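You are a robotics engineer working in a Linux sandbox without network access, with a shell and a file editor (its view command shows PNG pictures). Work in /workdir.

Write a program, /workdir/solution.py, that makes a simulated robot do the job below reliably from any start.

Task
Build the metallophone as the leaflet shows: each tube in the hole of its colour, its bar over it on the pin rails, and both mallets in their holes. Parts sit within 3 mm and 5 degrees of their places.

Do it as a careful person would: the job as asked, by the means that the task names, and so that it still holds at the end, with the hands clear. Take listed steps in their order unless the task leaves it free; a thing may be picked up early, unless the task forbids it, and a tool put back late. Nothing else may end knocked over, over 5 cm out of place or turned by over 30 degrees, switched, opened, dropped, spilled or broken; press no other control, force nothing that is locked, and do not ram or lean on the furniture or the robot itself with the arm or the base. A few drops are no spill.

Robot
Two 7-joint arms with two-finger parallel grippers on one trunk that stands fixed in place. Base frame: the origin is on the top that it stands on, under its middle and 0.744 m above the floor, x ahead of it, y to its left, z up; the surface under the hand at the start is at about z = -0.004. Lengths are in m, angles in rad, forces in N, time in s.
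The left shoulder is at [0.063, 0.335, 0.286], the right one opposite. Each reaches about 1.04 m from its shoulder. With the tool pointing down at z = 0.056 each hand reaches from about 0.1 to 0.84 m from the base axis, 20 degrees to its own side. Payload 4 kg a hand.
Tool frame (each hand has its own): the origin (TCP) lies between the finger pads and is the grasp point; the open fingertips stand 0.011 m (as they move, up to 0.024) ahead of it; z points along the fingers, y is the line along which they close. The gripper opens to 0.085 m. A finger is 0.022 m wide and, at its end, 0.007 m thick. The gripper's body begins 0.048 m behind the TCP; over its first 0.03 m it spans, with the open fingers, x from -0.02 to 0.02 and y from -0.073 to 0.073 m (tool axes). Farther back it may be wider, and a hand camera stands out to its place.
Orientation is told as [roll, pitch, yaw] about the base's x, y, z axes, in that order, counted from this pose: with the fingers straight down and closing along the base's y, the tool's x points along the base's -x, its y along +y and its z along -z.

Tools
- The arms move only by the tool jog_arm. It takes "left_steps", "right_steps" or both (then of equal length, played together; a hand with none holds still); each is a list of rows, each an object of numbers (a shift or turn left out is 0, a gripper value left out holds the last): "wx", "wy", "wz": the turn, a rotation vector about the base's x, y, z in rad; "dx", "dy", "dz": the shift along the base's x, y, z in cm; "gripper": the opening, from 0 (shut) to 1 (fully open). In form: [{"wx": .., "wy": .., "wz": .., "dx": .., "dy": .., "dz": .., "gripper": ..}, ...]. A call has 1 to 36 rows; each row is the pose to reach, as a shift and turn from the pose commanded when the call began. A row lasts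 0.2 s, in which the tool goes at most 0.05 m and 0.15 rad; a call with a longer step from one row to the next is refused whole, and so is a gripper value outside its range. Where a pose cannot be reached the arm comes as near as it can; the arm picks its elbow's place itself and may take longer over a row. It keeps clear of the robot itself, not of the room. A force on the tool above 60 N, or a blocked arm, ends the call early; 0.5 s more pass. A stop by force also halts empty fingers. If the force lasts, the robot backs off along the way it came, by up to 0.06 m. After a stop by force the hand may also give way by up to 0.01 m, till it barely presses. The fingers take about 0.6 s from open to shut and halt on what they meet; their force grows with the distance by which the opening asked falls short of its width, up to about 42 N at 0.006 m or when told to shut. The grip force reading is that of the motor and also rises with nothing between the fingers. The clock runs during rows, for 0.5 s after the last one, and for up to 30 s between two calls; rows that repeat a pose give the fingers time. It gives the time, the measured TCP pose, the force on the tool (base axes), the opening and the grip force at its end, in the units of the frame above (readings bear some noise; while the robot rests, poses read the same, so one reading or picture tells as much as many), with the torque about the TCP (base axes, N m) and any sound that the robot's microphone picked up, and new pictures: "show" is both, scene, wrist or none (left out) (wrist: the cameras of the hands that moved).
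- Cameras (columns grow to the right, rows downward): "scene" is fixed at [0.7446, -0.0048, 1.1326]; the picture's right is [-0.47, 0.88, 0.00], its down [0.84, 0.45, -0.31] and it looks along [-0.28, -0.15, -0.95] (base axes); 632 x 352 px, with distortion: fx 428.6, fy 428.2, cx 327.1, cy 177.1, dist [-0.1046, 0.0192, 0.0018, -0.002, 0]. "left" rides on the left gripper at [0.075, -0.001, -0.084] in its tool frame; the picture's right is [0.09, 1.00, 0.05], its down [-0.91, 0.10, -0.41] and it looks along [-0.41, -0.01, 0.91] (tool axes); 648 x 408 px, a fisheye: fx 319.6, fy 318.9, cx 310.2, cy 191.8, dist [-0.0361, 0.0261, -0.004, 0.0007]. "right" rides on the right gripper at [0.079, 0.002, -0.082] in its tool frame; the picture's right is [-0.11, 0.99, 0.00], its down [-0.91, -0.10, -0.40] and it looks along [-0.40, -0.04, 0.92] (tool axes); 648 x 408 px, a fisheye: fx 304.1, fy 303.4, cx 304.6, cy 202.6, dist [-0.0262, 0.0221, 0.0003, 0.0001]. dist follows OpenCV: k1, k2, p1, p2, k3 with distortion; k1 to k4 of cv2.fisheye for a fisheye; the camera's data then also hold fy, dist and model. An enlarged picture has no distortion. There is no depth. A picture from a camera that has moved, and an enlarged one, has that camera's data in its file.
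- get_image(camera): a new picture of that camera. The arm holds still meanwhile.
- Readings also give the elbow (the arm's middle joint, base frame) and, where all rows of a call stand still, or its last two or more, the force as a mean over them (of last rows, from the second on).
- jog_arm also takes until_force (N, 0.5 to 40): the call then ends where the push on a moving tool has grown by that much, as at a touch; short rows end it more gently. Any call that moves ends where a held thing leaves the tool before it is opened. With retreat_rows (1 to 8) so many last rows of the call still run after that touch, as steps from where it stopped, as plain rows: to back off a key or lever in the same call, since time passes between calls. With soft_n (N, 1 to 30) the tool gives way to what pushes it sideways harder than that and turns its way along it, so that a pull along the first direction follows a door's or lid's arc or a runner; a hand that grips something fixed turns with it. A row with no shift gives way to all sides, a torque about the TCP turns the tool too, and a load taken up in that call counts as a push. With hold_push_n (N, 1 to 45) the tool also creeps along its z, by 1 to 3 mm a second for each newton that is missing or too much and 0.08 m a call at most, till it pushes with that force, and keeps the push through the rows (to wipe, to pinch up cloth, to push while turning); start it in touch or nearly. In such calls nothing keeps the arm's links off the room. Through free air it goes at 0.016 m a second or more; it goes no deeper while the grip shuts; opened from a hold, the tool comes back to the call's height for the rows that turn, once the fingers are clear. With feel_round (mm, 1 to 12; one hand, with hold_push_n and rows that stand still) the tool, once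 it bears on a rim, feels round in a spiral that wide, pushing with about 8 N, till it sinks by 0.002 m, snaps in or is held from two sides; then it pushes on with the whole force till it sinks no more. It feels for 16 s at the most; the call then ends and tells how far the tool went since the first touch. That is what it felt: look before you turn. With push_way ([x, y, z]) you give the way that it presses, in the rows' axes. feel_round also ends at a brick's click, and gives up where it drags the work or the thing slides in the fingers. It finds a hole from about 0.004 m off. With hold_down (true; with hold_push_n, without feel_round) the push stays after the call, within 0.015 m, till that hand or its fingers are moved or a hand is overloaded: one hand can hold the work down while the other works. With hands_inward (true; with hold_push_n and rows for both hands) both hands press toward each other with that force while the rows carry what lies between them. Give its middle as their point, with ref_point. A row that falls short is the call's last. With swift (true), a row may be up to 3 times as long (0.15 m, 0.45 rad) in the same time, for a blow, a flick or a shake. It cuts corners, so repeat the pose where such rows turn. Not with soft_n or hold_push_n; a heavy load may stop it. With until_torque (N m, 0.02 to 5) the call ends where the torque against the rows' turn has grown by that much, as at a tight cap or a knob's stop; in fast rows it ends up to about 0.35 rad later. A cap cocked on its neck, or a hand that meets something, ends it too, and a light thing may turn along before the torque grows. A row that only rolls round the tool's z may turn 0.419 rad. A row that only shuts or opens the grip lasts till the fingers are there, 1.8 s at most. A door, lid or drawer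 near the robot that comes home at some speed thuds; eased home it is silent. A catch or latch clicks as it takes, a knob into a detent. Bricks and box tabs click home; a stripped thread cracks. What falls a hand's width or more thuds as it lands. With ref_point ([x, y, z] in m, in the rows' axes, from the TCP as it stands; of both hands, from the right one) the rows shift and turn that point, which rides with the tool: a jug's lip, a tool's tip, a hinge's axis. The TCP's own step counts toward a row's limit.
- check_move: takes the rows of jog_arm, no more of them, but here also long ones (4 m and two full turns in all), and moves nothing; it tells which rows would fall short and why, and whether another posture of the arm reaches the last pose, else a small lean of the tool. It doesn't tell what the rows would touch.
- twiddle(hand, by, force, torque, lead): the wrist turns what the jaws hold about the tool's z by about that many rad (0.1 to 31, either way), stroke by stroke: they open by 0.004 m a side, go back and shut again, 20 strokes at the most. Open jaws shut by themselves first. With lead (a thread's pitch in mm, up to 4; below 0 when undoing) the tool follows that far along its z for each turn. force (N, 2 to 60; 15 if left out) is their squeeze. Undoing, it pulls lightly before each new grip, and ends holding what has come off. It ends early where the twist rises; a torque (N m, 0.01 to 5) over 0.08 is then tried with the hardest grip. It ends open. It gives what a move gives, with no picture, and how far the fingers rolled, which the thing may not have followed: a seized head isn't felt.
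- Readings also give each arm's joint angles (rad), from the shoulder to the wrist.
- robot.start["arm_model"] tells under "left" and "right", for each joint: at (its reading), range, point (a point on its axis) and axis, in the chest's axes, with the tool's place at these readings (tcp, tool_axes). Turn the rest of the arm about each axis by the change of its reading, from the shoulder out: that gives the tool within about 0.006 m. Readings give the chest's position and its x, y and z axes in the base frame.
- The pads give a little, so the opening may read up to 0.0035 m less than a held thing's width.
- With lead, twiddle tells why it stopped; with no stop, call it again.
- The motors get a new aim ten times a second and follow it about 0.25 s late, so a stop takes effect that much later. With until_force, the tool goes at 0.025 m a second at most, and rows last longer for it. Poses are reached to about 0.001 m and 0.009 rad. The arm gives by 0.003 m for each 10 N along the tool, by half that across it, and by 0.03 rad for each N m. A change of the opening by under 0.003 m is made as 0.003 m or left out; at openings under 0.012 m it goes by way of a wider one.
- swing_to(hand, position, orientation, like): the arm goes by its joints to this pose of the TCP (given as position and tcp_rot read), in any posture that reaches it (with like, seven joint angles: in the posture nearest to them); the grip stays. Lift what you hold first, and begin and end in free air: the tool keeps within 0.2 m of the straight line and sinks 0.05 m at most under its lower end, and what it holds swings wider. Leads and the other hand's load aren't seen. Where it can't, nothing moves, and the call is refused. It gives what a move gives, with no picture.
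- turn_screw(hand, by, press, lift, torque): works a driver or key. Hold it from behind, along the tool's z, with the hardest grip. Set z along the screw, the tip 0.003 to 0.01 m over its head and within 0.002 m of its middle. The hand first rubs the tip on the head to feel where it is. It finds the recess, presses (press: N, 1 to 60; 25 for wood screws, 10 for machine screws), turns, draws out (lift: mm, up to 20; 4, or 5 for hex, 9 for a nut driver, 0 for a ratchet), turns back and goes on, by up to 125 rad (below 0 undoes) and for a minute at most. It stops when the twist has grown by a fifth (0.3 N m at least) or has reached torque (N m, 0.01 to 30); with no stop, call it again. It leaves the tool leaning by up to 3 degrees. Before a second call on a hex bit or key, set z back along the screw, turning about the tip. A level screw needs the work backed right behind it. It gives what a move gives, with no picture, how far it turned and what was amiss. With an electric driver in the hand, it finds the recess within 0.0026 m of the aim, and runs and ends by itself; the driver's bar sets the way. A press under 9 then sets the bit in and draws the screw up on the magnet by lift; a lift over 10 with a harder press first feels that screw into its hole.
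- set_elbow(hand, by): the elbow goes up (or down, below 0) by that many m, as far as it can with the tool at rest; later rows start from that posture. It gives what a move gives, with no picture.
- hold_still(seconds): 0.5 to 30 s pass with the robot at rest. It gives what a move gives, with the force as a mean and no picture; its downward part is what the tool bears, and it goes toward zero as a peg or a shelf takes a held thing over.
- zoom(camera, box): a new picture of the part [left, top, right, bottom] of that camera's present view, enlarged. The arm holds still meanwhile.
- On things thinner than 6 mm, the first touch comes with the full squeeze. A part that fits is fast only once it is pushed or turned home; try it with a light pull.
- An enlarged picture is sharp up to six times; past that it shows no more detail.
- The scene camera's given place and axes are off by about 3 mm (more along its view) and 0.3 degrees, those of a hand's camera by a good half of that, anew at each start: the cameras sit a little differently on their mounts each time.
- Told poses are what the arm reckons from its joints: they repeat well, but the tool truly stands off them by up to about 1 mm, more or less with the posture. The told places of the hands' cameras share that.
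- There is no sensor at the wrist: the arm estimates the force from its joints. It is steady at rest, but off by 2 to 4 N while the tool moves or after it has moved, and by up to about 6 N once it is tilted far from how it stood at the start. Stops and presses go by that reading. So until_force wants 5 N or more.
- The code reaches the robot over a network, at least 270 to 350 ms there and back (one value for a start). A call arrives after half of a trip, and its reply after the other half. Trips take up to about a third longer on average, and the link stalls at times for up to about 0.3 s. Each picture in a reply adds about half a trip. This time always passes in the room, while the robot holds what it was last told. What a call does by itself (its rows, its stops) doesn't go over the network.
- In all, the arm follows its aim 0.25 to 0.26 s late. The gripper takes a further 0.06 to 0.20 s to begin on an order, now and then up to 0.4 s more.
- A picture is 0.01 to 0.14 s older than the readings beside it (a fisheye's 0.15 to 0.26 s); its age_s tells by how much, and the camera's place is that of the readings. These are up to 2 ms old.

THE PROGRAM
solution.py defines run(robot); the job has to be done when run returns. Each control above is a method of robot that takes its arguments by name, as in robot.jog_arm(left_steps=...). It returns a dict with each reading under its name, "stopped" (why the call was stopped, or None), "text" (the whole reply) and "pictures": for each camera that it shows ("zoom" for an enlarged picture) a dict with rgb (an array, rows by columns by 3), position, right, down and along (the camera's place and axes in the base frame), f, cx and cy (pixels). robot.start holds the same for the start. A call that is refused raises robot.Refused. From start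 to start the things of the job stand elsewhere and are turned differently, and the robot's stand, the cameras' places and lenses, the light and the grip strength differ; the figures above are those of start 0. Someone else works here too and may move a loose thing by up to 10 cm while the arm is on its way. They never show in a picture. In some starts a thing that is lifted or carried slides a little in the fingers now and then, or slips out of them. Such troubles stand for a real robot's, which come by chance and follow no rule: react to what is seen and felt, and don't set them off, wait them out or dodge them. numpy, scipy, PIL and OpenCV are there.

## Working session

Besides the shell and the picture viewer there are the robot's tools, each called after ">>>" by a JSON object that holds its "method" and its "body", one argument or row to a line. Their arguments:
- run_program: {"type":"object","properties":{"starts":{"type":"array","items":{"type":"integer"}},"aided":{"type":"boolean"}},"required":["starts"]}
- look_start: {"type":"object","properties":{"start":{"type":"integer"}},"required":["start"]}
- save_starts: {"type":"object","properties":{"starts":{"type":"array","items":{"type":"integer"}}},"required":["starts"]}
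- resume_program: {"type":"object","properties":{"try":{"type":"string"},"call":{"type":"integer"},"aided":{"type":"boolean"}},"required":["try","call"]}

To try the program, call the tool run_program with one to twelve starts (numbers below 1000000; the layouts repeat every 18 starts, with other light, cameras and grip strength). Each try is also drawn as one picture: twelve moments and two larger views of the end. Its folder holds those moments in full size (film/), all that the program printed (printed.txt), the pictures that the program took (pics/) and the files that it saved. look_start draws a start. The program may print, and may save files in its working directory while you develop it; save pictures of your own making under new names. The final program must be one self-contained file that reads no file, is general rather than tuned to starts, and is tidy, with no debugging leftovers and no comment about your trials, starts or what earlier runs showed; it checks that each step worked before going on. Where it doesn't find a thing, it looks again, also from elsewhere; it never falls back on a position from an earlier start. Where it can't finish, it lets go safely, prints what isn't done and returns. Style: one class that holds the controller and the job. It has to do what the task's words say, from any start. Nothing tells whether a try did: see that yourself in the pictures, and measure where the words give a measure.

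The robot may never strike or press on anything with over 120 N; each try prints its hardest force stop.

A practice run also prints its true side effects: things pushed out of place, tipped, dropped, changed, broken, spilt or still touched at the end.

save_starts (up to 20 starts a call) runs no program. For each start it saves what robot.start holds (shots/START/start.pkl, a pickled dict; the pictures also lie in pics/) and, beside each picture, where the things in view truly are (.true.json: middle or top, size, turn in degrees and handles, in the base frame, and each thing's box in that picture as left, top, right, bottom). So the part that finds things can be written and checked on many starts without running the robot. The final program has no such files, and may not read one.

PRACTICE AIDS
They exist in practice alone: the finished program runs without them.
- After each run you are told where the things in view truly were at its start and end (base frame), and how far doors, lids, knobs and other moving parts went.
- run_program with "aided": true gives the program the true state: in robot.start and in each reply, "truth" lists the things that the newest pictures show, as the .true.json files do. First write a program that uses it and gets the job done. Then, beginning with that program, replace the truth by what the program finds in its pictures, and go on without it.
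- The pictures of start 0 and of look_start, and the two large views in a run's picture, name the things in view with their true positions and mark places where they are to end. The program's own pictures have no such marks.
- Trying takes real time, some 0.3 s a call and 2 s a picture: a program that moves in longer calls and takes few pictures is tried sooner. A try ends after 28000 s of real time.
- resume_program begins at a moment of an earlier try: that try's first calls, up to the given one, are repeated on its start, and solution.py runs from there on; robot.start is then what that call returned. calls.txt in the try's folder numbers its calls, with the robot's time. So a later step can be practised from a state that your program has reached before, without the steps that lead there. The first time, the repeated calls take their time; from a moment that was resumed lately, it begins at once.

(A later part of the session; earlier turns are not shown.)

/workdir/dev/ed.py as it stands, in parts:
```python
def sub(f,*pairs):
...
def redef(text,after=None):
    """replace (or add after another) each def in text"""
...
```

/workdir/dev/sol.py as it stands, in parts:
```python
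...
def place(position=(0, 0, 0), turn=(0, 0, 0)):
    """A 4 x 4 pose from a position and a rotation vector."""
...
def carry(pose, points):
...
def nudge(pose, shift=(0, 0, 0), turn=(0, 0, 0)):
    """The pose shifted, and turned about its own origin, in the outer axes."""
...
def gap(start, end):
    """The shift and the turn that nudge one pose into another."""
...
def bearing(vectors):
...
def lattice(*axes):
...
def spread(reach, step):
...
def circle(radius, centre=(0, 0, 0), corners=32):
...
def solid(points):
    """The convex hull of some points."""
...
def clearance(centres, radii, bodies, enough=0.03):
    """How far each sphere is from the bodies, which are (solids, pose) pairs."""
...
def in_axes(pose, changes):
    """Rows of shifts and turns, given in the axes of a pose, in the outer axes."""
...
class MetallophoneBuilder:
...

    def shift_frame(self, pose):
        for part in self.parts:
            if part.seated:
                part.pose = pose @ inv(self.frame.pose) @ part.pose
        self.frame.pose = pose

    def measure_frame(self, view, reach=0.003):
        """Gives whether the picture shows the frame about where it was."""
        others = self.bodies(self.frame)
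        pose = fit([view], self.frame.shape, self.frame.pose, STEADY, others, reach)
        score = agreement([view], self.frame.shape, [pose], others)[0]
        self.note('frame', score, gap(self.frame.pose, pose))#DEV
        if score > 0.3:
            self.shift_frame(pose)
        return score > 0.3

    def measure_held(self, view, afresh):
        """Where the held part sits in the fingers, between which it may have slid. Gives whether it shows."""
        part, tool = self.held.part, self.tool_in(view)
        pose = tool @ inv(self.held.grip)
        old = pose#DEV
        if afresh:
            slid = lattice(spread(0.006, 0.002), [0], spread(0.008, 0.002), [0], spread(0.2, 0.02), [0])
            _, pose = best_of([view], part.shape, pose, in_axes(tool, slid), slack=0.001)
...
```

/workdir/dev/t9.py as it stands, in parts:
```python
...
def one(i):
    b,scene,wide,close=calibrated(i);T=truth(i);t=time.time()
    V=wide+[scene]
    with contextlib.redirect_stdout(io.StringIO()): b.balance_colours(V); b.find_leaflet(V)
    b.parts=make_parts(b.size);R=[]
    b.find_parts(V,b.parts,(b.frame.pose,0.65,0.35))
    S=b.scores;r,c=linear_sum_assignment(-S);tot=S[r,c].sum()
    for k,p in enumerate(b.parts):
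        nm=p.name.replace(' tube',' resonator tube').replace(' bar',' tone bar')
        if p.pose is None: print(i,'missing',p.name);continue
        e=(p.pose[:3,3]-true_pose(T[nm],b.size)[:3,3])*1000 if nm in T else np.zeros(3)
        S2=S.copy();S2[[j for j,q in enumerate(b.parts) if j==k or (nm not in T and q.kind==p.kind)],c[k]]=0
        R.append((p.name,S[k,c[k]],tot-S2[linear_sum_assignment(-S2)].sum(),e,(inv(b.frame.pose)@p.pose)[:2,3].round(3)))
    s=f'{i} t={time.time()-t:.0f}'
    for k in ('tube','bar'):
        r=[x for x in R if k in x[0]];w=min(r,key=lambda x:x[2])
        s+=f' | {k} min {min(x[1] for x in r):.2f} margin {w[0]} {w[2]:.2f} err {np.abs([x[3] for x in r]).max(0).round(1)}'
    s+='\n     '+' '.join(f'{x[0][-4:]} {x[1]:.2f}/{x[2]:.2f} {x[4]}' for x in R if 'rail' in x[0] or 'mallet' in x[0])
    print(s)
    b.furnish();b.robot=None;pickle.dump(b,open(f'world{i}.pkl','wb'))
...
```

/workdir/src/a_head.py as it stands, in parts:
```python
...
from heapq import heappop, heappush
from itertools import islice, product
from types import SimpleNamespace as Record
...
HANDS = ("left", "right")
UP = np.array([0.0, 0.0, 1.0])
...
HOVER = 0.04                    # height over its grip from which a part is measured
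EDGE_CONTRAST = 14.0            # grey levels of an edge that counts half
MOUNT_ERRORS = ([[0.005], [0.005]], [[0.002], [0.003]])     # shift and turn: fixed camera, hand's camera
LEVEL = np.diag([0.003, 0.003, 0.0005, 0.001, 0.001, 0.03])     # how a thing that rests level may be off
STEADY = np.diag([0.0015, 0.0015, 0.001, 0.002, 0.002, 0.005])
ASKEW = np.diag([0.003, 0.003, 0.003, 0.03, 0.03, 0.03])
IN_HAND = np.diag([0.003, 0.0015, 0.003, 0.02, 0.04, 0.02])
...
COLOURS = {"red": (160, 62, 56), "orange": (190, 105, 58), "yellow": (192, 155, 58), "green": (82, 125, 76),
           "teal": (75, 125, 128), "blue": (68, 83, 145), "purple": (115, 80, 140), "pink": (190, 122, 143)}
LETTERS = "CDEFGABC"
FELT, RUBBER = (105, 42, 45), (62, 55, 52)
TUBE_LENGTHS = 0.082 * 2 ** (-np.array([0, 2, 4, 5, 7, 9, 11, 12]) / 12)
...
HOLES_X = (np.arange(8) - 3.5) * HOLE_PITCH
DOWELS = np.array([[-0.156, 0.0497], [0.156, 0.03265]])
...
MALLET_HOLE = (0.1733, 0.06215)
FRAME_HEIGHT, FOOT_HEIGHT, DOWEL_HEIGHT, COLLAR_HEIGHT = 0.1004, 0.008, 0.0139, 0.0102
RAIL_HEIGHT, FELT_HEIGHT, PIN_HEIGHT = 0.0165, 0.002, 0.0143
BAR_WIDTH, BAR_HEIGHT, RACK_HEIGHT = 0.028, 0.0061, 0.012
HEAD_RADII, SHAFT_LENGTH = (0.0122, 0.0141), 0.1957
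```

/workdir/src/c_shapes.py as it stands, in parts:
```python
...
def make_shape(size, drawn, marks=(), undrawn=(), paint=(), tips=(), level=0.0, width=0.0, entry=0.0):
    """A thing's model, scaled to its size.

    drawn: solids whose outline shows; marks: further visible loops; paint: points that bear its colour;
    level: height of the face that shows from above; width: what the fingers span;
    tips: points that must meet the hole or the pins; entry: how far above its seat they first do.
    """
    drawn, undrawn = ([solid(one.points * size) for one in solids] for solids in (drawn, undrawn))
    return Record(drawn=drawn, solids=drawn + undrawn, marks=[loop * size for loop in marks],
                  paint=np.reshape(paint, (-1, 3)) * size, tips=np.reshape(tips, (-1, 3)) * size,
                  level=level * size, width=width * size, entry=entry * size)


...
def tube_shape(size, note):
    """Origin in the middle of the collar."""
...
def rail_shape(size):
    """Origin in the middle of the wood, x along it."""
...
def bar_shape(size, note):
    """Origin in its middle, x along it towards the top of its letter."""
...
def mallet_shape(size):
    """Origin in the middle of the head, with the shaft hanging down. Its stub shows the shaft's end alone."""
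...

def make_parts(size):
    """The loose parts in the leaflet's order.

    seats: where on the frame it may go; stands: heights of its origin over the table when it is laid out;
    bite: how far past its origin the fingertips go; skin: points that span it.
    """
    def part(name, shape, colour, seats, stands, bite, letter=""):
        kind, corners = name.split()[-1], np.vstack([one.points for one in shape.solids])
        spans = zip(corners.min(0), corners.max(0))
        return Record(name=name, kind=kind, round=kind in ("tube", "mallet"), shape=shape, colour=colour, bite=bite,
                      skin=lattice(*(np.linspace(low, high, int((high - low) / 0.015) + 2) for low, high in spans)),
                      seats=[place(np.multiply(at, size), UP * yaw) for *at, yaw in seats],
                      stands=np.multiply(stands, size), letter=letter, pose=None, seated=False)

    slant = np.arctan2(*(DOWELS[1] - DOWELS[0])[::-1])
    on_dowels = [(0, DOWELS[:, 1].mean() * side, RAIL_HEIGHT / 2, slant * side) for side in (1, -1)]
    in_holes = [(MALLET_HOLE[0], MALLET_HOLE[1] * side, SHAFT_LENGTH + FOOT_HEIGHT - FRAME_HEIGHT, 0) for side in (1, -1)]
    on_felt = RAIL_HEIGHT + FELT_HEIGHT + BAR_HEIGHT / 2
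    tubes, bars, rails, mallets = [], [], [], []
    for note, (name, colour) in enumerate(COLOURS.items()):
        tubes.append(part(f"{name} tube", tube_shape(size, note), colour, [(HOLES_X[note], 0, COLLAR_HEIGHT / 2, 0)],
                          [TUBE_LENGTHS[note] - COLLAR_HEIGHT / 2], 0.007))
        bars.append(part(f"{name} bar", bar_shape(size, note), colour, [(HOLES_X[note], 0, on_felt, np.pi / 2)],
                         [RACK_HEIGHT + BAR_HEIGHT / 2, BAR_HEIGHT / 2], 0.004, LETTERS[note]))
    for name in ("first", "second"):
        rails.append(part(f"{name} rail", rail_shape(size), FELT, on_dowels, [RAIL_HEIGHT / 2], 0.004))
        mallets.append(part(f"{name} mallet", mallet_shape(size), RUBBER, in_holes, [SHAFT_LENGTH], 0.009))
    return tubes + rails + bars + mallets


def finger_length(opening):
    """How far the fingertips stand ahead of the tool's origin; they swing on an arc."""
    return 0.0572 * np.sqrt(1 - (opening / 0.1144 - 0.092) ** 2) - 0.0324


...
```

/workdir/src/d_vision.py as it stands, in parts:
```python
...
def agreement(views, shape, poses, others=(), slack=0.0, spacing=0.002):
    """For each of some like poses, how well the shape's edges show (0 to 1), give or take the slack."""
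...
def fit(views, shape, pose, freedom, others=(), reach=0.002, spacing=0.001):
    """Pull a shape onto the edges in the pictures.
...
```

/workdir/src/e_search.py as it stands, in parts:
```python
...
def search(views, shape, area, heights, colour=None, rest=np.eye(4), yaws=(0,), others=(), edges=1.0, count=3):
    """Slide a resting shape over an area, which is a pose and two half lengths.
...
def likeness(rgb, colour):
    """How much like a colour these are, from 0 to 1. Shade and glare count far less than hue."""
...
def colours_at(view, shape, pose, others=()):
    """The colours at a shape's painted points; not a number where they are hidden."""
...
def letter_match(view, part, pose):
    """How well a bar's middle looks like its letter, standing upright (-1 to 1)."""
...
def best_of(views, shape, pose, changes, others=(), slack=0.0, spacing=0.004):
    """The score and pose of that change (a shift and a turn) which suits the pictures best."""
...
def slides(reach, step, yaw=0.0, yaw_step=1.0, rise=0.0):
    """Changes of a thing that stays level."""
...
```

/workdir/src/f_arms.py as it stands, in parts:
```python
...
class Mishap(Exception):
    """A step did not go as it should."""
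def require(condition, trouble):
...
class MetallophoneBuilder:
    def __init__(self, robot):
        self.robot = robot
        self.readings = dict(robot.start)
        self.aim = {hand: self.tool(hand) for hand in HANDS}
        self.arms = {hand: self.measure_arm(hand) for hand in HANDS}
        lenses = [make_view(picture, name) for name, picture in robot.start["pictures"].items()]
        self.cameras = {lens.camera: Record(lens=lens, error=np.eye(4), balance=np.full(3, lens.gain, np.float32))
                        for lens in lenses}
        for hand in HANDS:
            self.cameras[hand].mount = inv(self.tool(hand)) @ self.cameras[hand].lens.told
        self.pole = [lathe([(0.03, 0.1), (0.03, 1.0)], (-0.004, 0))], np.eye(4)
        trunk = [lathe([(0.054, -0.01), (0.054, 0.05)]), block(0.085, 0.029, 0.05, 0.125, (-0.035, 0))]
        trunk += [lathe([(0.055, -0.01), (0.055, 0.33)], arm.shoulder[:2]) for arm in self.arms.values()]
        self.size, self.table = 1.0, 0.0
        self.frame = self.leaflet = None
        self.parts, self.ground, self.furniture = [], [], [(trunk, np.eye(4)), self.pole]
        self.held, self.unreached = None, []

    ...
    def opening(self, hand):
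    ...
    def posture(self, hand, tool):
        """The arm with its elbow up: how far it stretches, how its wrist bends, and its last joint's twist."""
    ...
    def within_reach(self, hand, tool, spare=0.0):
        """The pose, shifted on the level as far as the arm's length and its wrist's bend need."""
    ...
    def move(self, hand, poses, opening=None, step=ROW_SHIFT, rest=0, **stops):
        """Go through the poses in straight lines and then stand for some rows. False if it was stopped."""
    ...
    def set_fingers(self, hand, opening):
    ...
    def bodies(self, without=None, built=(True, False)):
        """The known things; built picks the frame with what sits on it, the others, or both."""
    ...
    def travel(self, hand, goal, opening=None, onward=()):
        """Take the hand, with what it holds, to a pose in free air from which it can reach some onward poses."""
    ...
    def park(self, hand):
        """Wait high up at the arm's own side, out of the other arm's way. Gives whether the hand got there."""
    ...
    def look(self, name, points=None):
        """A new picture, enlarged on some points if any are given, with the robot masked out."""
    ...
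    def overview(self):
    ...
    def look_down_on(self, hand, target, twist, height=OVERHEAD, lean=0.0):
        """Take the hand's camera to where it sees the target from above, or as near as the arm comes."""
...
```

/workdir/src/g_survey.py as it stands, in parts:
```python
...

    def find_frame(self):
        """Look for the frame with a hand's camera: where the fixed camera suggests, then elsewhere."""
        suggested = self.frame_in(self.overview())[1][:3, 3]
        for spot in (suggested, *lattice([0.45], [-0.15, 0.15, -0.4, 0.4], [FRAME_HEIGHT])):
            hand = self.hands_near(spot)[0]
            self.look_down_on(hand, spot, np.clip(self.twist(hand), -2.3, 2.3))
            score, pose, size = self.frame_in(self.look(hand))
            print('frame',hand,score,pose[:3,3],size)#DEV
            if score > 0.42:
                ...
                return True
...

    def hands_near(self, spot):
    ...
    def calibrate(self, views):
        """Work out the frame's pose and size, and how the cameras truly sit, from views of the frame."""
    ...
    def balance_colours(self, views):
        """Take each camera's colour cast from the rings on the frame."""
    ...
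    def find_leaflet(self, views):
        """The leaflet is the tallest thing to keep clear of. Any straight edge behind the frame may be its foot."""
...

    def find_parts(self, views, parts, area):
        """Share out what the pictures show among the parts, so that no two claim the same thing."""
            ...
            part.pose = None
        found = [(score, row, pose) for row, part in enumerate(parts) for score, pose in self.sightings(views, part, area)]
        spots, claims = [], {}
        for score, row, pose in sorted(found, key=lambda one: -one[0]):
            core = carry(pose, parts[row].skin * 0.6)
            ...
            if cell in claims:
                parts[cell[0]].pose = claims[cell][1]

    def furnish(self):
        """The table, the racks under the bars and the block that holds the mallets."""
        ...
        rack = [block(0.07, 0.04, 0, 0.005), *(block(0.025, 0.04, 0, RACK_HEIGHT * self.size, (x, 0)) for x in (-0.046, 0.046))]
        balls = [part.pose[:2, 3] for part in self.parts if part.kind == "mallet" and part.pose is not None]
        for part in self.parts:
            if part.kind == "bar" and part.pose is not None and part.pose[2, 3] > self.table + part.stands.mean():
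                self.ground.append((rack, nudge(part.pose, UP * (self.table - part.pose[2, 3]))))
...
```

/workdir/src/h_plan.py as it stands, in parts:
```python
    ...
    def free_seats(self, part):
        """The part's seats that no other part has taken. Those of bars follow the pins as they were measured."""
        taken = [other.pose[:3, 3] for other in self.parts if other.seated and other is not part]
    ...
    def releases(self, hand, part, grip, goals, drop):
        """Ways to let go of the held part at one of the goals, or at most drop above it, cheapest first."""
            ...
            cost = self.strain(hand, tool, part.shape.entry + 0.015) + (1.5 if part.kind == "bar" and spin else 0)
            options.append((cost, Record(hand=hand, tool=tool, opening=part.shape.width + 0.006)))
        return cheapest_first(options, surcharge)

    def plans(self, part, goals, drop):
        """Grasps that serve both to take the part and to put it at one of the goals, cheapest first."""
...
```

```bash
cd /workdir; cat > src/i_work.py <<'E'
    # ------------------------------------------------------------ measuring from close by

    def measure_loose(self, view, part):
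        """Correct the pose of a part that the hand stands over."""
        others, pose = self.bodies(part), part.pose
        _, pose = best_of([view], part.shape, pose, slides(0.005, 0.001), others, 0.0007)
        if not part.round:
            lengthwise = np.outer(spread(0.1, 0.001), np.r_[pose[:3, 0], 0, 0, 0])
            _, pose = best_of([view], part.shape, pose, lengthwise, others, 0.0007, 0.002)
        leaning = np.diag([0, 0, 0, 0.03, 0.03, 0]) * (part.kind == "mallet")
        poses = [fit([view], part.shape, guess, LEVEL + leaning, others) for guess in (part.pose, pose)]
        score, pose = max(((self.evidence([view], part, pose), pose) for pose in poses), key=first_item)
        self.note('pick', score, gap(part.pose, pose)); self.show(view, 'pick')#DEV
        part.pose = pose if score > 0.3 else None
        require(part.pose is not None, "it is no longer where it was seen")

    def find_tip(self, view, part, pose, tool):
        """A mallet's lean towards the camera shows only in where its shaft ends: edges before, none beyond."""
        angles, ahead = spread(0.4, 0.002), 18
        poses = [nudge(pose, turn=tool[:3, 1] * angle) for angle in angles]
        scores = agreement([view], part.shape.stub, poses, spacing=0.0007)
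        beyond = np.convolve(scores, np.ones(ahead) / ahead, "valid")[ahead:]
        best = np.argmax((scores - 0.7 * abs(angles))[:len(beyond)] - beyond.clip(0))
        return fit([view], part.shape.stub, poses[best], in_axes(tool, np.eye(6)[3:5] * 0.01), reach=0.0015, spacing=0.0005)

    def measure_held(self, view):
        """The pose of the held part. It may have slid between the fingers, or their pads may have squared it."""
        def fitted(guess):
            pose = fit([view], part.shape, guess, in_axes(tool, IN_HAND), others, 0.002)
            shift, turn = gap(expected, pose)
            return agreement([view], part.shape, [pose], others)[0] - 6 * norm(shift) - 0.25 * norm(turn), pose

        part, others = self.held.part, self.bodies(self.held.part, built=[True])
        tool = view.told @ inv(self.cameras[view.camera].mount)
        expected = tool @ inv(self.held.grip)
        squaring = np.cross(expected[:3, 1], tool[:3, 1]) * np.sign(expected[:3, 1] @ tool[:3, 1]) * (not part.round)
        score, pose = max((fitted(nudge(expected, turn=squaring * share))
                           for share in np.linspace(0, 1, 1 + int(norm(squaring) / 0.07))), key=first_item)
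        if score < 0.62:
            slid = [lattice(spread(0.015, 0.0015), [0], spread(0.015, 0.003), [0], pitch + spread(0.04, 0.02), [0])
                    for pitch in spread(0.3, 0.1)]
            guesses = [best_of([view], part.shape, pose, in_axes(tool, some), others, 0.0008)[1] for some in slid]
            score, pose = max([(score, pose), *map(fitted, guesses)], key=first_item)
        if part.kind == "mallet":
            pose = self.find_tip(view, part, pose, tool)
        self.note('held', score, [c @ tool[:3, :3] for c in gap(expected, pose)]); part.pose = pose; self.show(view, 'held')#DEV
        require(score > 0.25, "it does not show clearly in the fingers")
        part.pose = pose
        return inv(pose) @ tool

    def measure_frame(self, views):
        """Correct the frame's pose. Gives whether the pictures show it about where it was."""
        others = self.bodies(self.frame)
        pose = fit(views, self.frame.shape, self.frame.pose, STEADY, others, 0.003)
        score = agreement(views, self.frame.shape, [pose], others)[0]
        self.note('frame', score, gap(self.frame.pose, pose))#DEV
        if score > 0.4:
            self.shift_frame(pose)
        return score > 0.4

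    def look_at_work(self, hand, part, seat):
        """An enlarged picture of the part and of the frame round its seat."""
        if self.held:
            part.pose = self.tool(hand) @ inv(self.held.grip)
        return self.look(hand, np.vstack([carry(part.pose, part.skin), carry(self.frame.pose, circle(0.06, (*seat[:2, 3], 0)))]))

    def judge(self, views, part):
        """Measure a part that was put on the frame, and note whether it sits in its place."""
        pose = fit(views, part.shape, part.pose, ASKEW, self.bodies(part), 0.003)
        score, spots = self.evidence(views, part, pose), part.shape.tips * (not part.round)
        off = min(norm(carry(pose, spots) - carry(seat, spots)[::way], axis=1).max()
                  for seat in self.free_seats(part) for way in (1, -1))
        self.note('judge %s off %.1f' % (part.name, off * 1000), score, [c @ self.frame.pose[:3, :3] for c in gap(part.pose, pose)])#DEV
        part.seated = bool(score > 0.3 and off < 0.0026 and pose[2, 2] > np.cos(0.06))
        part.pose = pose
        return part.seated

    def inspect(self, parts):
        """Look at the frame from three sides, and give up as lost those of the parts that are not in place."""
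        hand, views = self.hands_near(self.frame.pose[:3, 3])[0], []
        spots = np.vstack([carry(part.pose, part.skin) for part in parts])
        for twist in np.array([2.0, 0.0, -2.0]) * np.sign(self.twist(hand)):
            self.look_down_on(hand, spots.mean(0), twist)
            views.append(self.look(hand, np.vstack([spots, spots.mean(0) + circle(0.08)])))
        if not self.measure_frame(views):
            self.look_around()
        for part in parts:
            if not self.judge(views, part):
                self.show(views[-1], 'inspect')#DEV
                part.pose = None

    # ------------------------------------------------------------ handling a part

    def check_grip(self):
        if self.opening(self.held.hand) < self.held.width / 2:
            self.held.part.pose = self.held = None
            raise Mishap("it slipped out of the fingers")

    def approach(self, way, rise, opening=None):
        """Bring the hand to that far over a grasp or a release. One that it can't get to is not chosen again."""
        self.park(HANDS[way.hand == "left"])
        arrived = self.travel(way.hand, nudge(way.tool, UP * rise), opening, [way.tool])
        if self.held:
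            self.check_grip()
        if not arrived:
            self.unreached.append((way.hand, way.tool))
            if not self.held:
                self.park(way.hand)
            raise Mishap("the arm could not get there")

    def lift(self):
        """Draw the held part straight up till it is clear of holes, pins and its neighbours."""
        hand, part = self.held.hand, self.held.part
        rises = np.arange(0.02, 0.14, 0.005)
        skin = carry(self.aim[hand] @ inv(self.held.grip), part.skin) + rises[:, None, None] * UP
        room = clearance(skin, 0, self.bodies(part) + self.furniture, 0.008).min(1)
        self.move(hand, [nudge(self.aim[hand], UP * rises[np.argmax(room > room.max() - 0.001)])], step=0.01)
        self.check_grip()

    def pick(self, part, grasp):
        hand, grip = grasp.hand, inv(part.pose) @ grasp.tool
        self.approach(grasp, HOVER, grasp.opening)
        self.measure_loose(self.look(hand, carry(part.pose, part.skin * 1.3)), part)
        tool = part.pose @ grip
        self.move(hand, [nudge(tool, UP * HOVER / 2), tool], until_force=TOUCH)
        arrived = norm(gap(tool, self.tool(hand))[0]) < 0.003
        if arrived:
            self.set_fingers(hand, 0)
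        self.note('closed', (self.opening(hand) - part.shape.width) * 1000, gap(tool, self.tool(hand)))#DEV
        if not arrived or abs(self.opening(hand) - part.shape.width) > 0.005:
            self.set_fingers(hand, grasp.opening)
            self.move(hand, [nudge(tool, UP * HOVER)])
            self.unreached.append((hand, tool))
            part.pose = None
            raise Mishap("the fingers did not close on it")
        self.held = Record(hand=hand, part=part, grip=inv(part.pose) @ self.tool(hand), width=self.opening(hand),
                           origin=part.pose, tries=0)
        self.lift()

    def line_up(self, seat, lead):
        """By sight, bring the held part's tips just over their hole or pins, plus a sideways lead."""
        def misses(tool):
            return carry(tool @ inv(self.held.grip), part.shape.tips) - carry(ready, part.shape.tips)

        hand, part = self.held.hand, self.held.part
        for turn in range(4):
            view = self.look_at_work(hand, part, seat)
            self.held.grip = self.measure_held(view)
            if not self.measure_frame([view]):
                self.move(hand, [self.within_reach(hand, nudge(self.aim[hand], UP * 0.08))])
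                self.follow_frame([self.look(hand), self.look("scene")])
                raise Mishap("the frame is no longer where it was seen")
            ready = nudge(self.frame.pose @ seat, UP * (part.shape.entry + 0.003) + lead)
            wanted = ready @ self.held.grip
            if turn and (abs(misses(self.tool(hand))) < [0.0007, 0.0007, 0.002]).all():
                return
            require(norm(gap(self.tool(hand), wanted)[1]) < 0.1, "it has turned in the fingers")
            for gain in (1, 0.6, 0.6, 0.6, 0.6, 0.6, 0.6):
                aim = nudge(self.aim[hand], *(gain * change for change in gap(self.tool(hand), wanted)))
                self.move(hand, [aim], step=0.004, rest=1, until_force=TOUCH)
                self.check_grip()
                print('   miss', (misses(self.tool(hand)) * 1000).round(1).tolist())#DEV
                if norm(misses(self.tool(hand))[:, :2], axis=1).max() < 0.0005:
                    break

    def lower(self, seat, drop):
        """Lower the lined-up part to drop over its seat, and see on the way that its tips have gone in."""
        hand, part = self.held.hand, self.held.part
        goal = self.frame.pose @ seat
        depth = gap(goal @ self.held.grip, self.tool(hand))[0][2] - drop
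        end = nudge(self.aim[hand], -UP * depth)
        self.move(hand, [nudge(self.aim[hand], -UP * min(depth, 0.011))], step=0.004, until_force=TOUCH)
        self.check_grip()
        grip = self.measure_held(self.look_at_work(hand, part, seat))
        tips = carry(part.pose, part.shape.tips) - carry(goal, part.shape.tips)
        print('   entered', ((tips - UP * part.shape.entry) * 1000).round(1).tolist(), self.readings[hand + '_force'])#DEV
        if tips[:, 2].max() > part.shape.entry - min(depth - 0.005, 0.0045) or norm(tips[:, :2], axis=1).max() > 0.005:
            self.held.grip = grip
            raise Mishap("it did not go in")
        self.move(hand, [end], step=0.004, until_force=TOUCH)
        self.check_grip()
        print('   short', round((self.tool(hand)[2, 3] - end[2, 3]) * 1000, 1), 'drop', drop, self.readings[hand + '_force'])#DEV
        require(self.tool(hand)[2, 3] < end[2, 3] + 0.006, "it stuck on the way down")

    def let_go(self):
        hand, self.held = self.held.hand, None
        self.set_fingers(hand, self.opening(hand) + 0.006)
        self.move(hand, [nudge(self.aim[hand], UP * 0.03)], step=0.015, rest=1)

    def deliver(self):
        """One try at seating the held part. Later tries aim a little to one side or another."""
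        hand, part = self.held.hand, self.held.part
        self.held.tries += 1
        release = cheapest(self.releases(hand, part, self.held.grip, self.free_seats(part), part.shape.drop))
        require(release, "it cannot be seated as it is held")
        seat = inv(self.frame.pose) @ release.tool @ inv(self.held.grip)
        self.approach(release, part.shape.entry + 0.015)
        try:
            self.line_up(seat, circle(0.0012, corners=5)[2 * self.held.tries % 5] * (self.held.tries > 2))
            self.lower(seat, release.drop)
        except Mishap:
            if self.held:
                self.lift()
            raise
        self.let_go()
        part.pose = self.frame.pose @ seat
        views = [self.look_at_work(hand, part, seat)]
        self.show(views[0], 'seated')#DEV
        if not (self.measure_frame(views) and self.judge(views, part)):
            self.inspect([part])
        require(part.seated, "it does not sit in its place")

    def put_down(self, goals):
        """Set the held part down at one of the poses on the table."""
        hand, part = self.held.hand, self.held.part
        release = cheapest(self.releases(hand, part, self.held.grip, goals, 0.004))
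        require(release, "there is no place to set it down")
        self.approach(release, HOVER)
        self.move(hand, [nudge(release.tool, UP * release.drop)], step=0.005, until_force=TOUCH)
        part.pose = release.tool @ inv(self.held.grip)
        self.let_go()

    def fetch(self, part):
        """Take the part so that it can be seated. If no such grasp is to be had, first lay it out better."""
        if part.pose is None:
            self.look_around()
            require(part.pose is not None, "it is nowhere to be seen")
        grasp = cheapest(self.plans(part, self.free_seats(part), part.shape.drop))
        print(part.name, grasp and grasp.hand, self.readings['clock'], len(self.robot.log))#DEV
        if grasp:
            self.pick(part, grasp)
        else:
            grasp, spot = self.relay(part)
            self.pick(part, grasp)
            self.put_down([spot])

    # ------------------------------------------------------------ the job

    def install(self, part):
        """Work on one part till it sits in its place or the tries are used up. The hands end empty."""
        self.unreached = []
        for steps_left in reversed(range(24)):
            try:
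                if self.held and (self.held.tries >= 7 or steps_left < 3):
                    self.put_down([self.held.origin, *self.free_spots(part)[:6]])
                elif self.held:
                    self.deliver()
                elif part.seated or steps_left < 5 or part.searches >= 4:
                    return
                else:
                    part.searches += part.pose is None
                    self.fetch(part)
            except Mishap as mishap:
                print(f"{part.name}: {mishap}")
                print('  !! mishap at', len(self.robot.log))#DEV
        if self.held:
            self.move(self.held.hand, [nudge(self.aim[self.held.hand], -UP * 0.4)], step=0.005, until_force=TOUCH / 2)
            self.let_go()
            part.pose = None

    def build(self):
        if not (self.survey() or self.survey()):
            print("Not done: the frame was not found, so nothing was built.")
            return
        for _, step in groupby(self.parts, lambda part: part.kind):
            step = list(step)
            for _ in range(3):
                for part in step:
                    self.install(part)
                seated = [part for part in step if part.seated]
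                if seated:
                    self.inspect(seated)
                if all(part.seated for part in seated):
                    break
        for hand in HANDS:
            self.park(hand)
        missing = [part.name for part in self.parts if not part.seated]
        print("Not done: " + ", ".join(missing) if missing else "The metallophone is built.")


E
cd dev; python3 - <<'E'
from ed import *
sub('a_head.py','from itertools import islice, product','from itertools import groupby, product','EDGE_CONTRAST =','TOUCH = 14.0                    # newtons at which a careful move stops\nEDGE_CONTRAST =')
redef('''
def cheapest(ranked):
    return next((option for _, option in ranked), None)

def first_item(items):
    return items[0]
''','cheapest_first')
sub('c_shapes.py','level=level * size, width=width * size, entry=entry * size)','level=level * size, width=width * size, entry=entry * size, drop=min(entry * size - 0.004, 0.012))',
 'pose=None, seated=False)','pose=None, seated=False, searches=0)')
sub('h_plan.py',' Those of bars follow the pins as they were measured.','',
 '''            options.append((cost, Record(hand=hand, tool=tool, opening''','''            cost += 0.03 * abs(self.posture(hand, tool).twist - self.twist(hand)) if self.held else 0
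            options.append((cost, Record(hand=hand, tool=tool, opening''')
redef('''
    def free_spots(self, part):
        """Poses in which the part could rest on the table, among the other things, the roomiest first."""
        places = carry(self.frame.pose, lattice(spread(0.5, 0.04), spread(0.28, 0.04), [0]))
        places[:, 2] = self.table + 0.005
        places = places[clearance(places, 0, [self.work_area]) < 0]
        rests = [rest for rest in part.rests[:2] if rest[2, 3] < 0.1]
        poses = [place((*at[:2], self.table), UP * yaw) @ rest for at, rest in product(places, rests)
                 for yaw in np.arange(0, 1 if part.round and rest[2, 2] > 0.9 else 6, np.pi / 3)]
        floors = np.array([carry(pose, part.skin) for pose in poses]) * [1, 1, 0] + UP * (self.table + 0.005)
        obstacles = self.bodies(part) + self.furniture + self.ground[1:]
        room = clearance(np.hstack([floors, floors + UP * 0.09]), 0, obstacles, 0.06).min(1)
        return [poses[index] for index in np.argsort(-room) if room[index] > 0.015]

    def relay(self, part):
        """A grasp and a spot on the table to take the part to, from where it can then be seated."""
        here = part.pose
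        for spot in self.free_spots(part)[:120:5]:
            part.pose = spot
            onward = cheapest(self.plans(part, self.free_seats(part), part.shape.drop))
            part.pose = here
            grasp = onward and cheapest(self.plans(part, [spot], 0.004))
            if grasp:
                return grasp, spot
        part.pose = None
        raise Mishap("neither hand can take it")
''','plans')
redef('''
    def shift_frame(self, pose):
        for part in self.parts:
            if part.seated:
                part.pose = pose @ inv(self.frame.pose) @ part.pose
        self.frame.pose = pose

    def follow_frame(self, views):
        """Find the frame, with what sits on it, after it may have been moved."""
        shape, old = self.frame.shape, self.frame.pose
        seated = [solid(carry(inv(old) @ part.pose, one.points))
                  for part in self.parts if part.seated and part.kind != "mallet" for one in part.shape.drawn[:1]]
        whole = make_shape(1, shape.drawn + seated, shape.marks)
        found = search(views, whole, (old, 0.14, 0.14), [old[2, 3]], yaws=spread(0.7, 0.02), count=1)
        found += search(views, whole, (old, 0.14, 0.14), [old[2, 3] + 0.015], yaws=spread(0.7, 0.02), count=1)
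        guesses = [old] + [best_of(views, whole, nudge(pose, UP * (old[2, 3] - pose[2, 3])),
                                   slides(0.012, 0.002, 0.02, 0.01), slack=0.002, spacing=0.008)[1] for _, pose in found]
        poses = [fit(views, whole, guess, LEVEL, reach=0.003, spacing=0.003) for guess in guesses]
        score, pose = max(((agreement(views, whole, [pose])[0], pose) for pose in poses), key=first_item)
        self.note('!! follow', score, gap(old, pose))#DEV
        if score > 0.3:
            self.shift_frame(pose)
''','find_frame')
redef('''
    def fly_over(self, closely=False):
        """Pictures of the whole table from both hands and the fixed camera, and enlarged ones of the frame."""
        wide, close = [], []
        middle = self.frame.pose[:3, 3]
        ends = carry(self.frame.pose, np.array([[0.33, 0, -0.08], [-0.33, 0, -0.08]]))
        corners = carry(self.frame.pose, self.frame.shape.drawn[0].points)
        for hand in self.hands_near(middle):
            end, way = ends[np.argmax(ends[:, 1] * self.arms[hand].shoulder[1])], np.sign(self.twist(hand))
            for target, twist, lean in ((end, 2.3, 0), (middle, 2.3, 0.4), (middle, 0.8, -0.3), (end, -0.6, 0),
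                                        (middle, -0.8, 0), (middle, -2.3, 0)):
                self.look_down_on(hand, target, way * twist, lean=lean)
                wide.append(self.look(hand))
                if closely:
                    close.append(self.look(hand, corners))
        return wide + [self.overview()], close

    def evidence(self, views, part, pose):
        """How well the pictures show the part at a pose, by its edges and its colour (0 to 1)."""
        others, alike, weight = self.bodies(part), 0.0, 1.0
        rivals = COLOURS.values() if part.colour in COLOURS.values() else [part.colour]
        for view in views:
            colours = colours_at(view, part.shape, pose, others)
            colours = colours[np.isfinite(colours[:, 0])]
            if len(colours):
                trust = len(colours) / (1 + (norm(pose[:3, 3] - view.pose[:3, 3]) / view.focal[0] / 0.0015) ** 4)
                own, *each = (likeness(np.median(colours, 0), colour) for colour in (part.colour, *rivals))
                alike, weight = alike + trust * own * own / max(each), weight + trust
        edges = agreement(views, part.shape, [pose], others, 0.0004)[0]
        self.dbg=(round(edges,2),round(alike/weight,2))#DEV
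        return np.sqrt(max(edges, 0) * alike / weight)

    def sightings(self, views, part, rests):
        """Scores and poses at which the part may rest on the table in one of these ways."""
        others, found = self.bodies(part), []
        for rest in rests:
            attitude = nudge(rest, -rest[:3, 3])
            radius = norm(carry(attitude, part.skin)[:, :2], axis=1).max()
            yaws = np.arange(0, np.pi * (1 if abs(rest[2, 2]) > 0.9 else 2), 0.005 / radius)
            for _, pose in search(views, part.shape, (self.frame.pose, 0.65, 0.35), [self.table + rest[2, 3]], part.colour,
                                  attitude, [0] if part.round and abs(rest[2, 2]) > 0.9 else yaws, others, count=4):
                pose = fit(views, part.shape, pose, LEVEL, others, 0.003, 0.002)
                if part.letter:
                    pose = max((pose, pose @ place(turn=UP * np.pi)),
                               key=lambda way: sum(letter_match(view, part, way) for view in views))
                found.append((self.evidence(views, part, pose), pose))
        return found

    def look_around(self):
        """Look the whole table over again, and find what is lost or has been moved."""
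        views, _ = self.fly_over()
        self.follow_frame(views)
        loose = [part for part in self.parts if not part.seated]
        self.find_parts(views, [part for part in loose
                                if part.pose is None or self.evidence(views, part, part.pose) < 0.85 * part.score])
        self.furnish()

    def survey(self):
        """Find the frame, calibrate the cameras on it and find all other things. Gives whether that worked."""
        if not self.find_frame():
            return False
        wide, close = self.fly_over(closely=True)
        if not self.calibrate(close + wide[-1:]):
            return False
        self.balance_colours(wide)
        self.find_leaflet(wide)
        self.parts = make_parts(self.size)
        self.find_parts(wide, self.parts, as_laid_out=True)
        self.furnish()
        corners = np.vstack([carry(pose, solids[0].points) for solids, pose in self.bodies(self.leaflet)]) * [1, 1, 0]
        self.work_area = [solid(np.vstack([corners - UP, corners + UP]))], np.eye(4)
        return True
''')
sub('g_survey.py','def find_parts(self, views, parts, area):','def find_parts(self, views, parts, as_laid_out=False):',
'''        found = [(score, row, pose) for row, part in enumerate(parts) for score, pose in self.sightings(views, part, area)]
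''','''        found = [(score, row, pose) for row, part in enumerate(parts)
                 for score, pose in self.sightings(views, part, [part.laid_out] + ([] if as_laid_out else part.rests))]
''','''                parts[cell[0]].pose = claims[cell][1]
''','''                parts[cell[0]].score, parts[cell[0]].pose = claims[cell]
        for p in parts: print('   found', p.name, None if p.pose is None else (round(p.score,2), (inv(self.frame.pose)@p.pose)[:3,3], p.pose[2,2].round(2)))#DEV
''','part.pose[2, 3] > self.table + part.stands.mean()','abs(part.pose[2, 3] - self.table - part.laid_out[2, 3]) < 0.003',
'''if part.kind == "mallet" and part.pose is not None]''','''
                 if part.kind == "mallet" and part.pose is not None and part.pose[2, 2] > 0.9 and not part.seated]''')
redef('''
def make_parts(size):
    """The loose parts in the leaflet's order.

    seats: where on the frame it may go; laid_out and rests: its pose over the table at first and after a fall;
    bite: how far past its origin the fingertips go; skin: points that span it.
    """
    def part(name, shape, colour, seats, height, rests, bite, letter=""):
        kind, corners = name.split()[-1], np.vstack([one.points for one in shape.solids])
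        spans = zip(corners.min(0), corners.max(0))
        return Record(name=name, kind=kind, round=kind in ("tube", "mallet"), shape=shape, colour=colour, bite=bite,
                      skin=lattice(*(np.linspace(low, high, int((high - low) / 0.015) + 2) for low, high in spans)),
                      seats=[place(np.multiply(at, size), UP * yaw) for *at, yaw in seats],
                      laid_out=place(UP * height * size), rests=[place(UP * z * size, (roll, 0, 0)) for z, roll in rests],
                      letter=letter, pose=None, score=0.0, seated=False, searches=0)

    slant = bearing(DOWELS[1] - DOWELS[0])
    on_dowels = [(0, DOWELS[:, 1].mean() * side, RAIL_HEIGHT / 2, slant * side) for side in (1, -1)]
    in_holes = [(MALLET_HOLE[0], MALLET_HOLE[1] * side, SHAFT_LENGTH + FOOT_HEIGHT - FRAME_HEIGHT, 0) for side in (1, -1)]
    on_felt = RAIL_HEIGHT + FELT_HEIGHT + BAR_HEIGHT / 2
    tubes, bars, rails, mallets = [], [], [], []
    for note, (name, colour) in enumerate(COLOURS.items()):
        height, slope = TUBE_LENGTHS[note] - COLLAR_HEIGHT / 2, 0.003 / (TUBE_LENGTHS[note] - 0.0135)
        tubes.append(part(f"{name} tube", tube_shape(size, note), colour, [(HOLES_X[note], 0, COLLAR_HEIGHT / 2, 0)],
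                          height, [(height, 0), (0.015, np.pi / 2 - slope)], 0.007))
        bars.append(part(f"{name} bar", bar_shape(size, note), colour, [(HOLES_X[note], 0, on_felt, np.pi / 2)],
                         RACK_HEIGHT + BAR_HEIGHT / 2, [(BAR_HEIGHT / 2, 0)], 0.004, LETTERS[note]))
    for name in ("first", "second"):
        rails.append(part(f"{name} rail", rail_shape(size), FELT, on_dowels,
                          RAIL_HEIGHT / 2, [(RAIL_HEIGHT / 2, 0), (0.0078, np.pi / 2)], 0.004))
        mallets.append(part(f"{name} mallet", mallet_shape(size), RUBBER, in_holes,
                            SHAFT_LENGTH, [(HEAD_RADII[0], np.pi / 2 - 0.045)], 0.009))
    return tubes + rails + bars + mallets
''')
sub('f_arms.py','self.frame = self.leaflet = None','self.frame = self.leaflet = self.work_area = None')
s=open('t9.py').read().replace("b.find_parts(V,b.parts,(b.frame.pose,0.65,0.35))","with contextlib.redirect_stdout(io.StringIO()): b.find_parts(V,b.parts,True)");open('t9.py','w').write(s)
E
cd ..; dev/mk.sh; cd dev; time python3 t9.py
```

```text
1585 solution.py
3 t=47 | tube min 0.57 margin red tube 0.57 err [1.  1.5 1.2] | bar min 0.65 margin orange bar 0.18 err [0.8 2.  1.1]
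     rail 0.74/0.74 [ 0.06  -0.123] rail 0.74/0.74 [-0.018 -0.193] llet 0.70/0.70 [0.084 0.207] llet 0.48/0.48 [0.033 0.224]
4 t=49 | tube min 0.65 margin pink tube 0.65 err [0.8 0.9 1.3] | bar min 0.63 margin orange bar 0.25 err [0.9 1.  0.4]
     rail 0.75/0.75 [-0.032 -0.211] rail 0.78/0.78 [ 0.002 -0.137] llet 0.56/0.56 [0.081 0.155] llet 0.55/0.55 [0.019 0.188]
7 t=50 | tube min 0.53 margin teal tube 0.28 err [0.6 0.4 1.1] | bar min 0.55 margin yellow bar 0.29 err [0.5 0.8 1.8]
     rail 0.76/0.76 [ 0.033 -0.123] rail 0.73/0.73 [-0.053 -0.181] llet 0.64/0.64 [0.075 0.193] llet 0.69/0.69 [0.011 0.205]
8 t=48 | tube min 0.56 margin green tube 0.56 err [1.2 0.7 0.8] | bar min 0.68 margin orange bar 0.13 err [0.5 1.1 1.1]
     rail 0.58/0.58 [-0.02  -0.191] rail 0.57/0.57 [ 0.002 -0.15 ] llet 0.71/0.71 [0.12  0.149] llet 0.62/0.62 [0.06  0.158]
13 t=43 | tube min 0.63 margin pink tube 0.63 err [1.2 1.2 0.4] | bar min 0.58 margin orange bar 0.13 err [0.8 1.7 0.2]
     rail 0.68/0.68 [-0.018 -0.205] rail 0.67/0.67 [ 0.094 -0.115] llet 0.60/0.60 [0.072 0.181] llet 0.67/0.67 [0.124 0.182]
17 t=44 | tube min 0.60 margin yellow tube 0.46 err [1.3 1.4 0.9] | bar min 0.57 margin orange bar 0.14 err [1.8 1.7 1.8]
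     rail 0.71/0.71 [ 0.02  -0.116] rail 0.70/0.70 [-0.045 -0.178] llet 0.65/0.33 [0.094 0.17 ] llet 0.64/0.32 [0.037 0.148]
0 t=48 | tube min 0.39 margin green tube 0.39 err [1.  1.1 0.6] | bar min 0.70 margin orange bar 0.23 err [0.5 1.3 0.2]
     rail 0.73/0.73 [-0.017 -0.125] rail 0.74/0.74 [-0.018 -0.189] llet 0.69/0.38 [0.134 0.162] llet 0.70/0.39 [0.077 0.143]
2 t=49 | tube min 0.52 margin teal tube 0.52 err [0.9 0.8 0.5] | bar min 0.69 margin yellow bar 0.30 err [0.7 0.4 0.7]
     rail 0.60/0.60 [-0.027 -0.2  ] rail 0.35/0.35 [-0.043 -0.121] llet 0.64/0.64 [0.102 0.153] llet 0.45/0.45 [0.043 0.15 ]
9 t=51 | tube min 0.59 margin yellow tube 0.44 err [1.1 0.7 0.5] | bar min 0.58 margin orange bar 0.15 err [0.8 0.9 0.7]
     rail 0.74/0.74 [-0.024 -0.13 ] rail 0.76/0.76 [-0.038 -0.177] llet 0.72/0.72 [0.204 0.156] llet 0.65/0.65 [0.144 0.158]
11 t=48 | tube min 0.70 margin pink tube 0.68 err [1.6 1.5 0.8] | bar min 0.59 margin pink bar 0.29 err [1.3 1.9 0.9]
     rail 0.75/0.75 [ 0.019 -0.166] rail 0.73/0.73 [ 0.032 -0.12 ] llet 0.73/0.73 [0.102 0.169] llet 0.52/0.52 [0.164 0.142]
real	4m46.636s
user	7m48.293s
sys	0m18.398s
```

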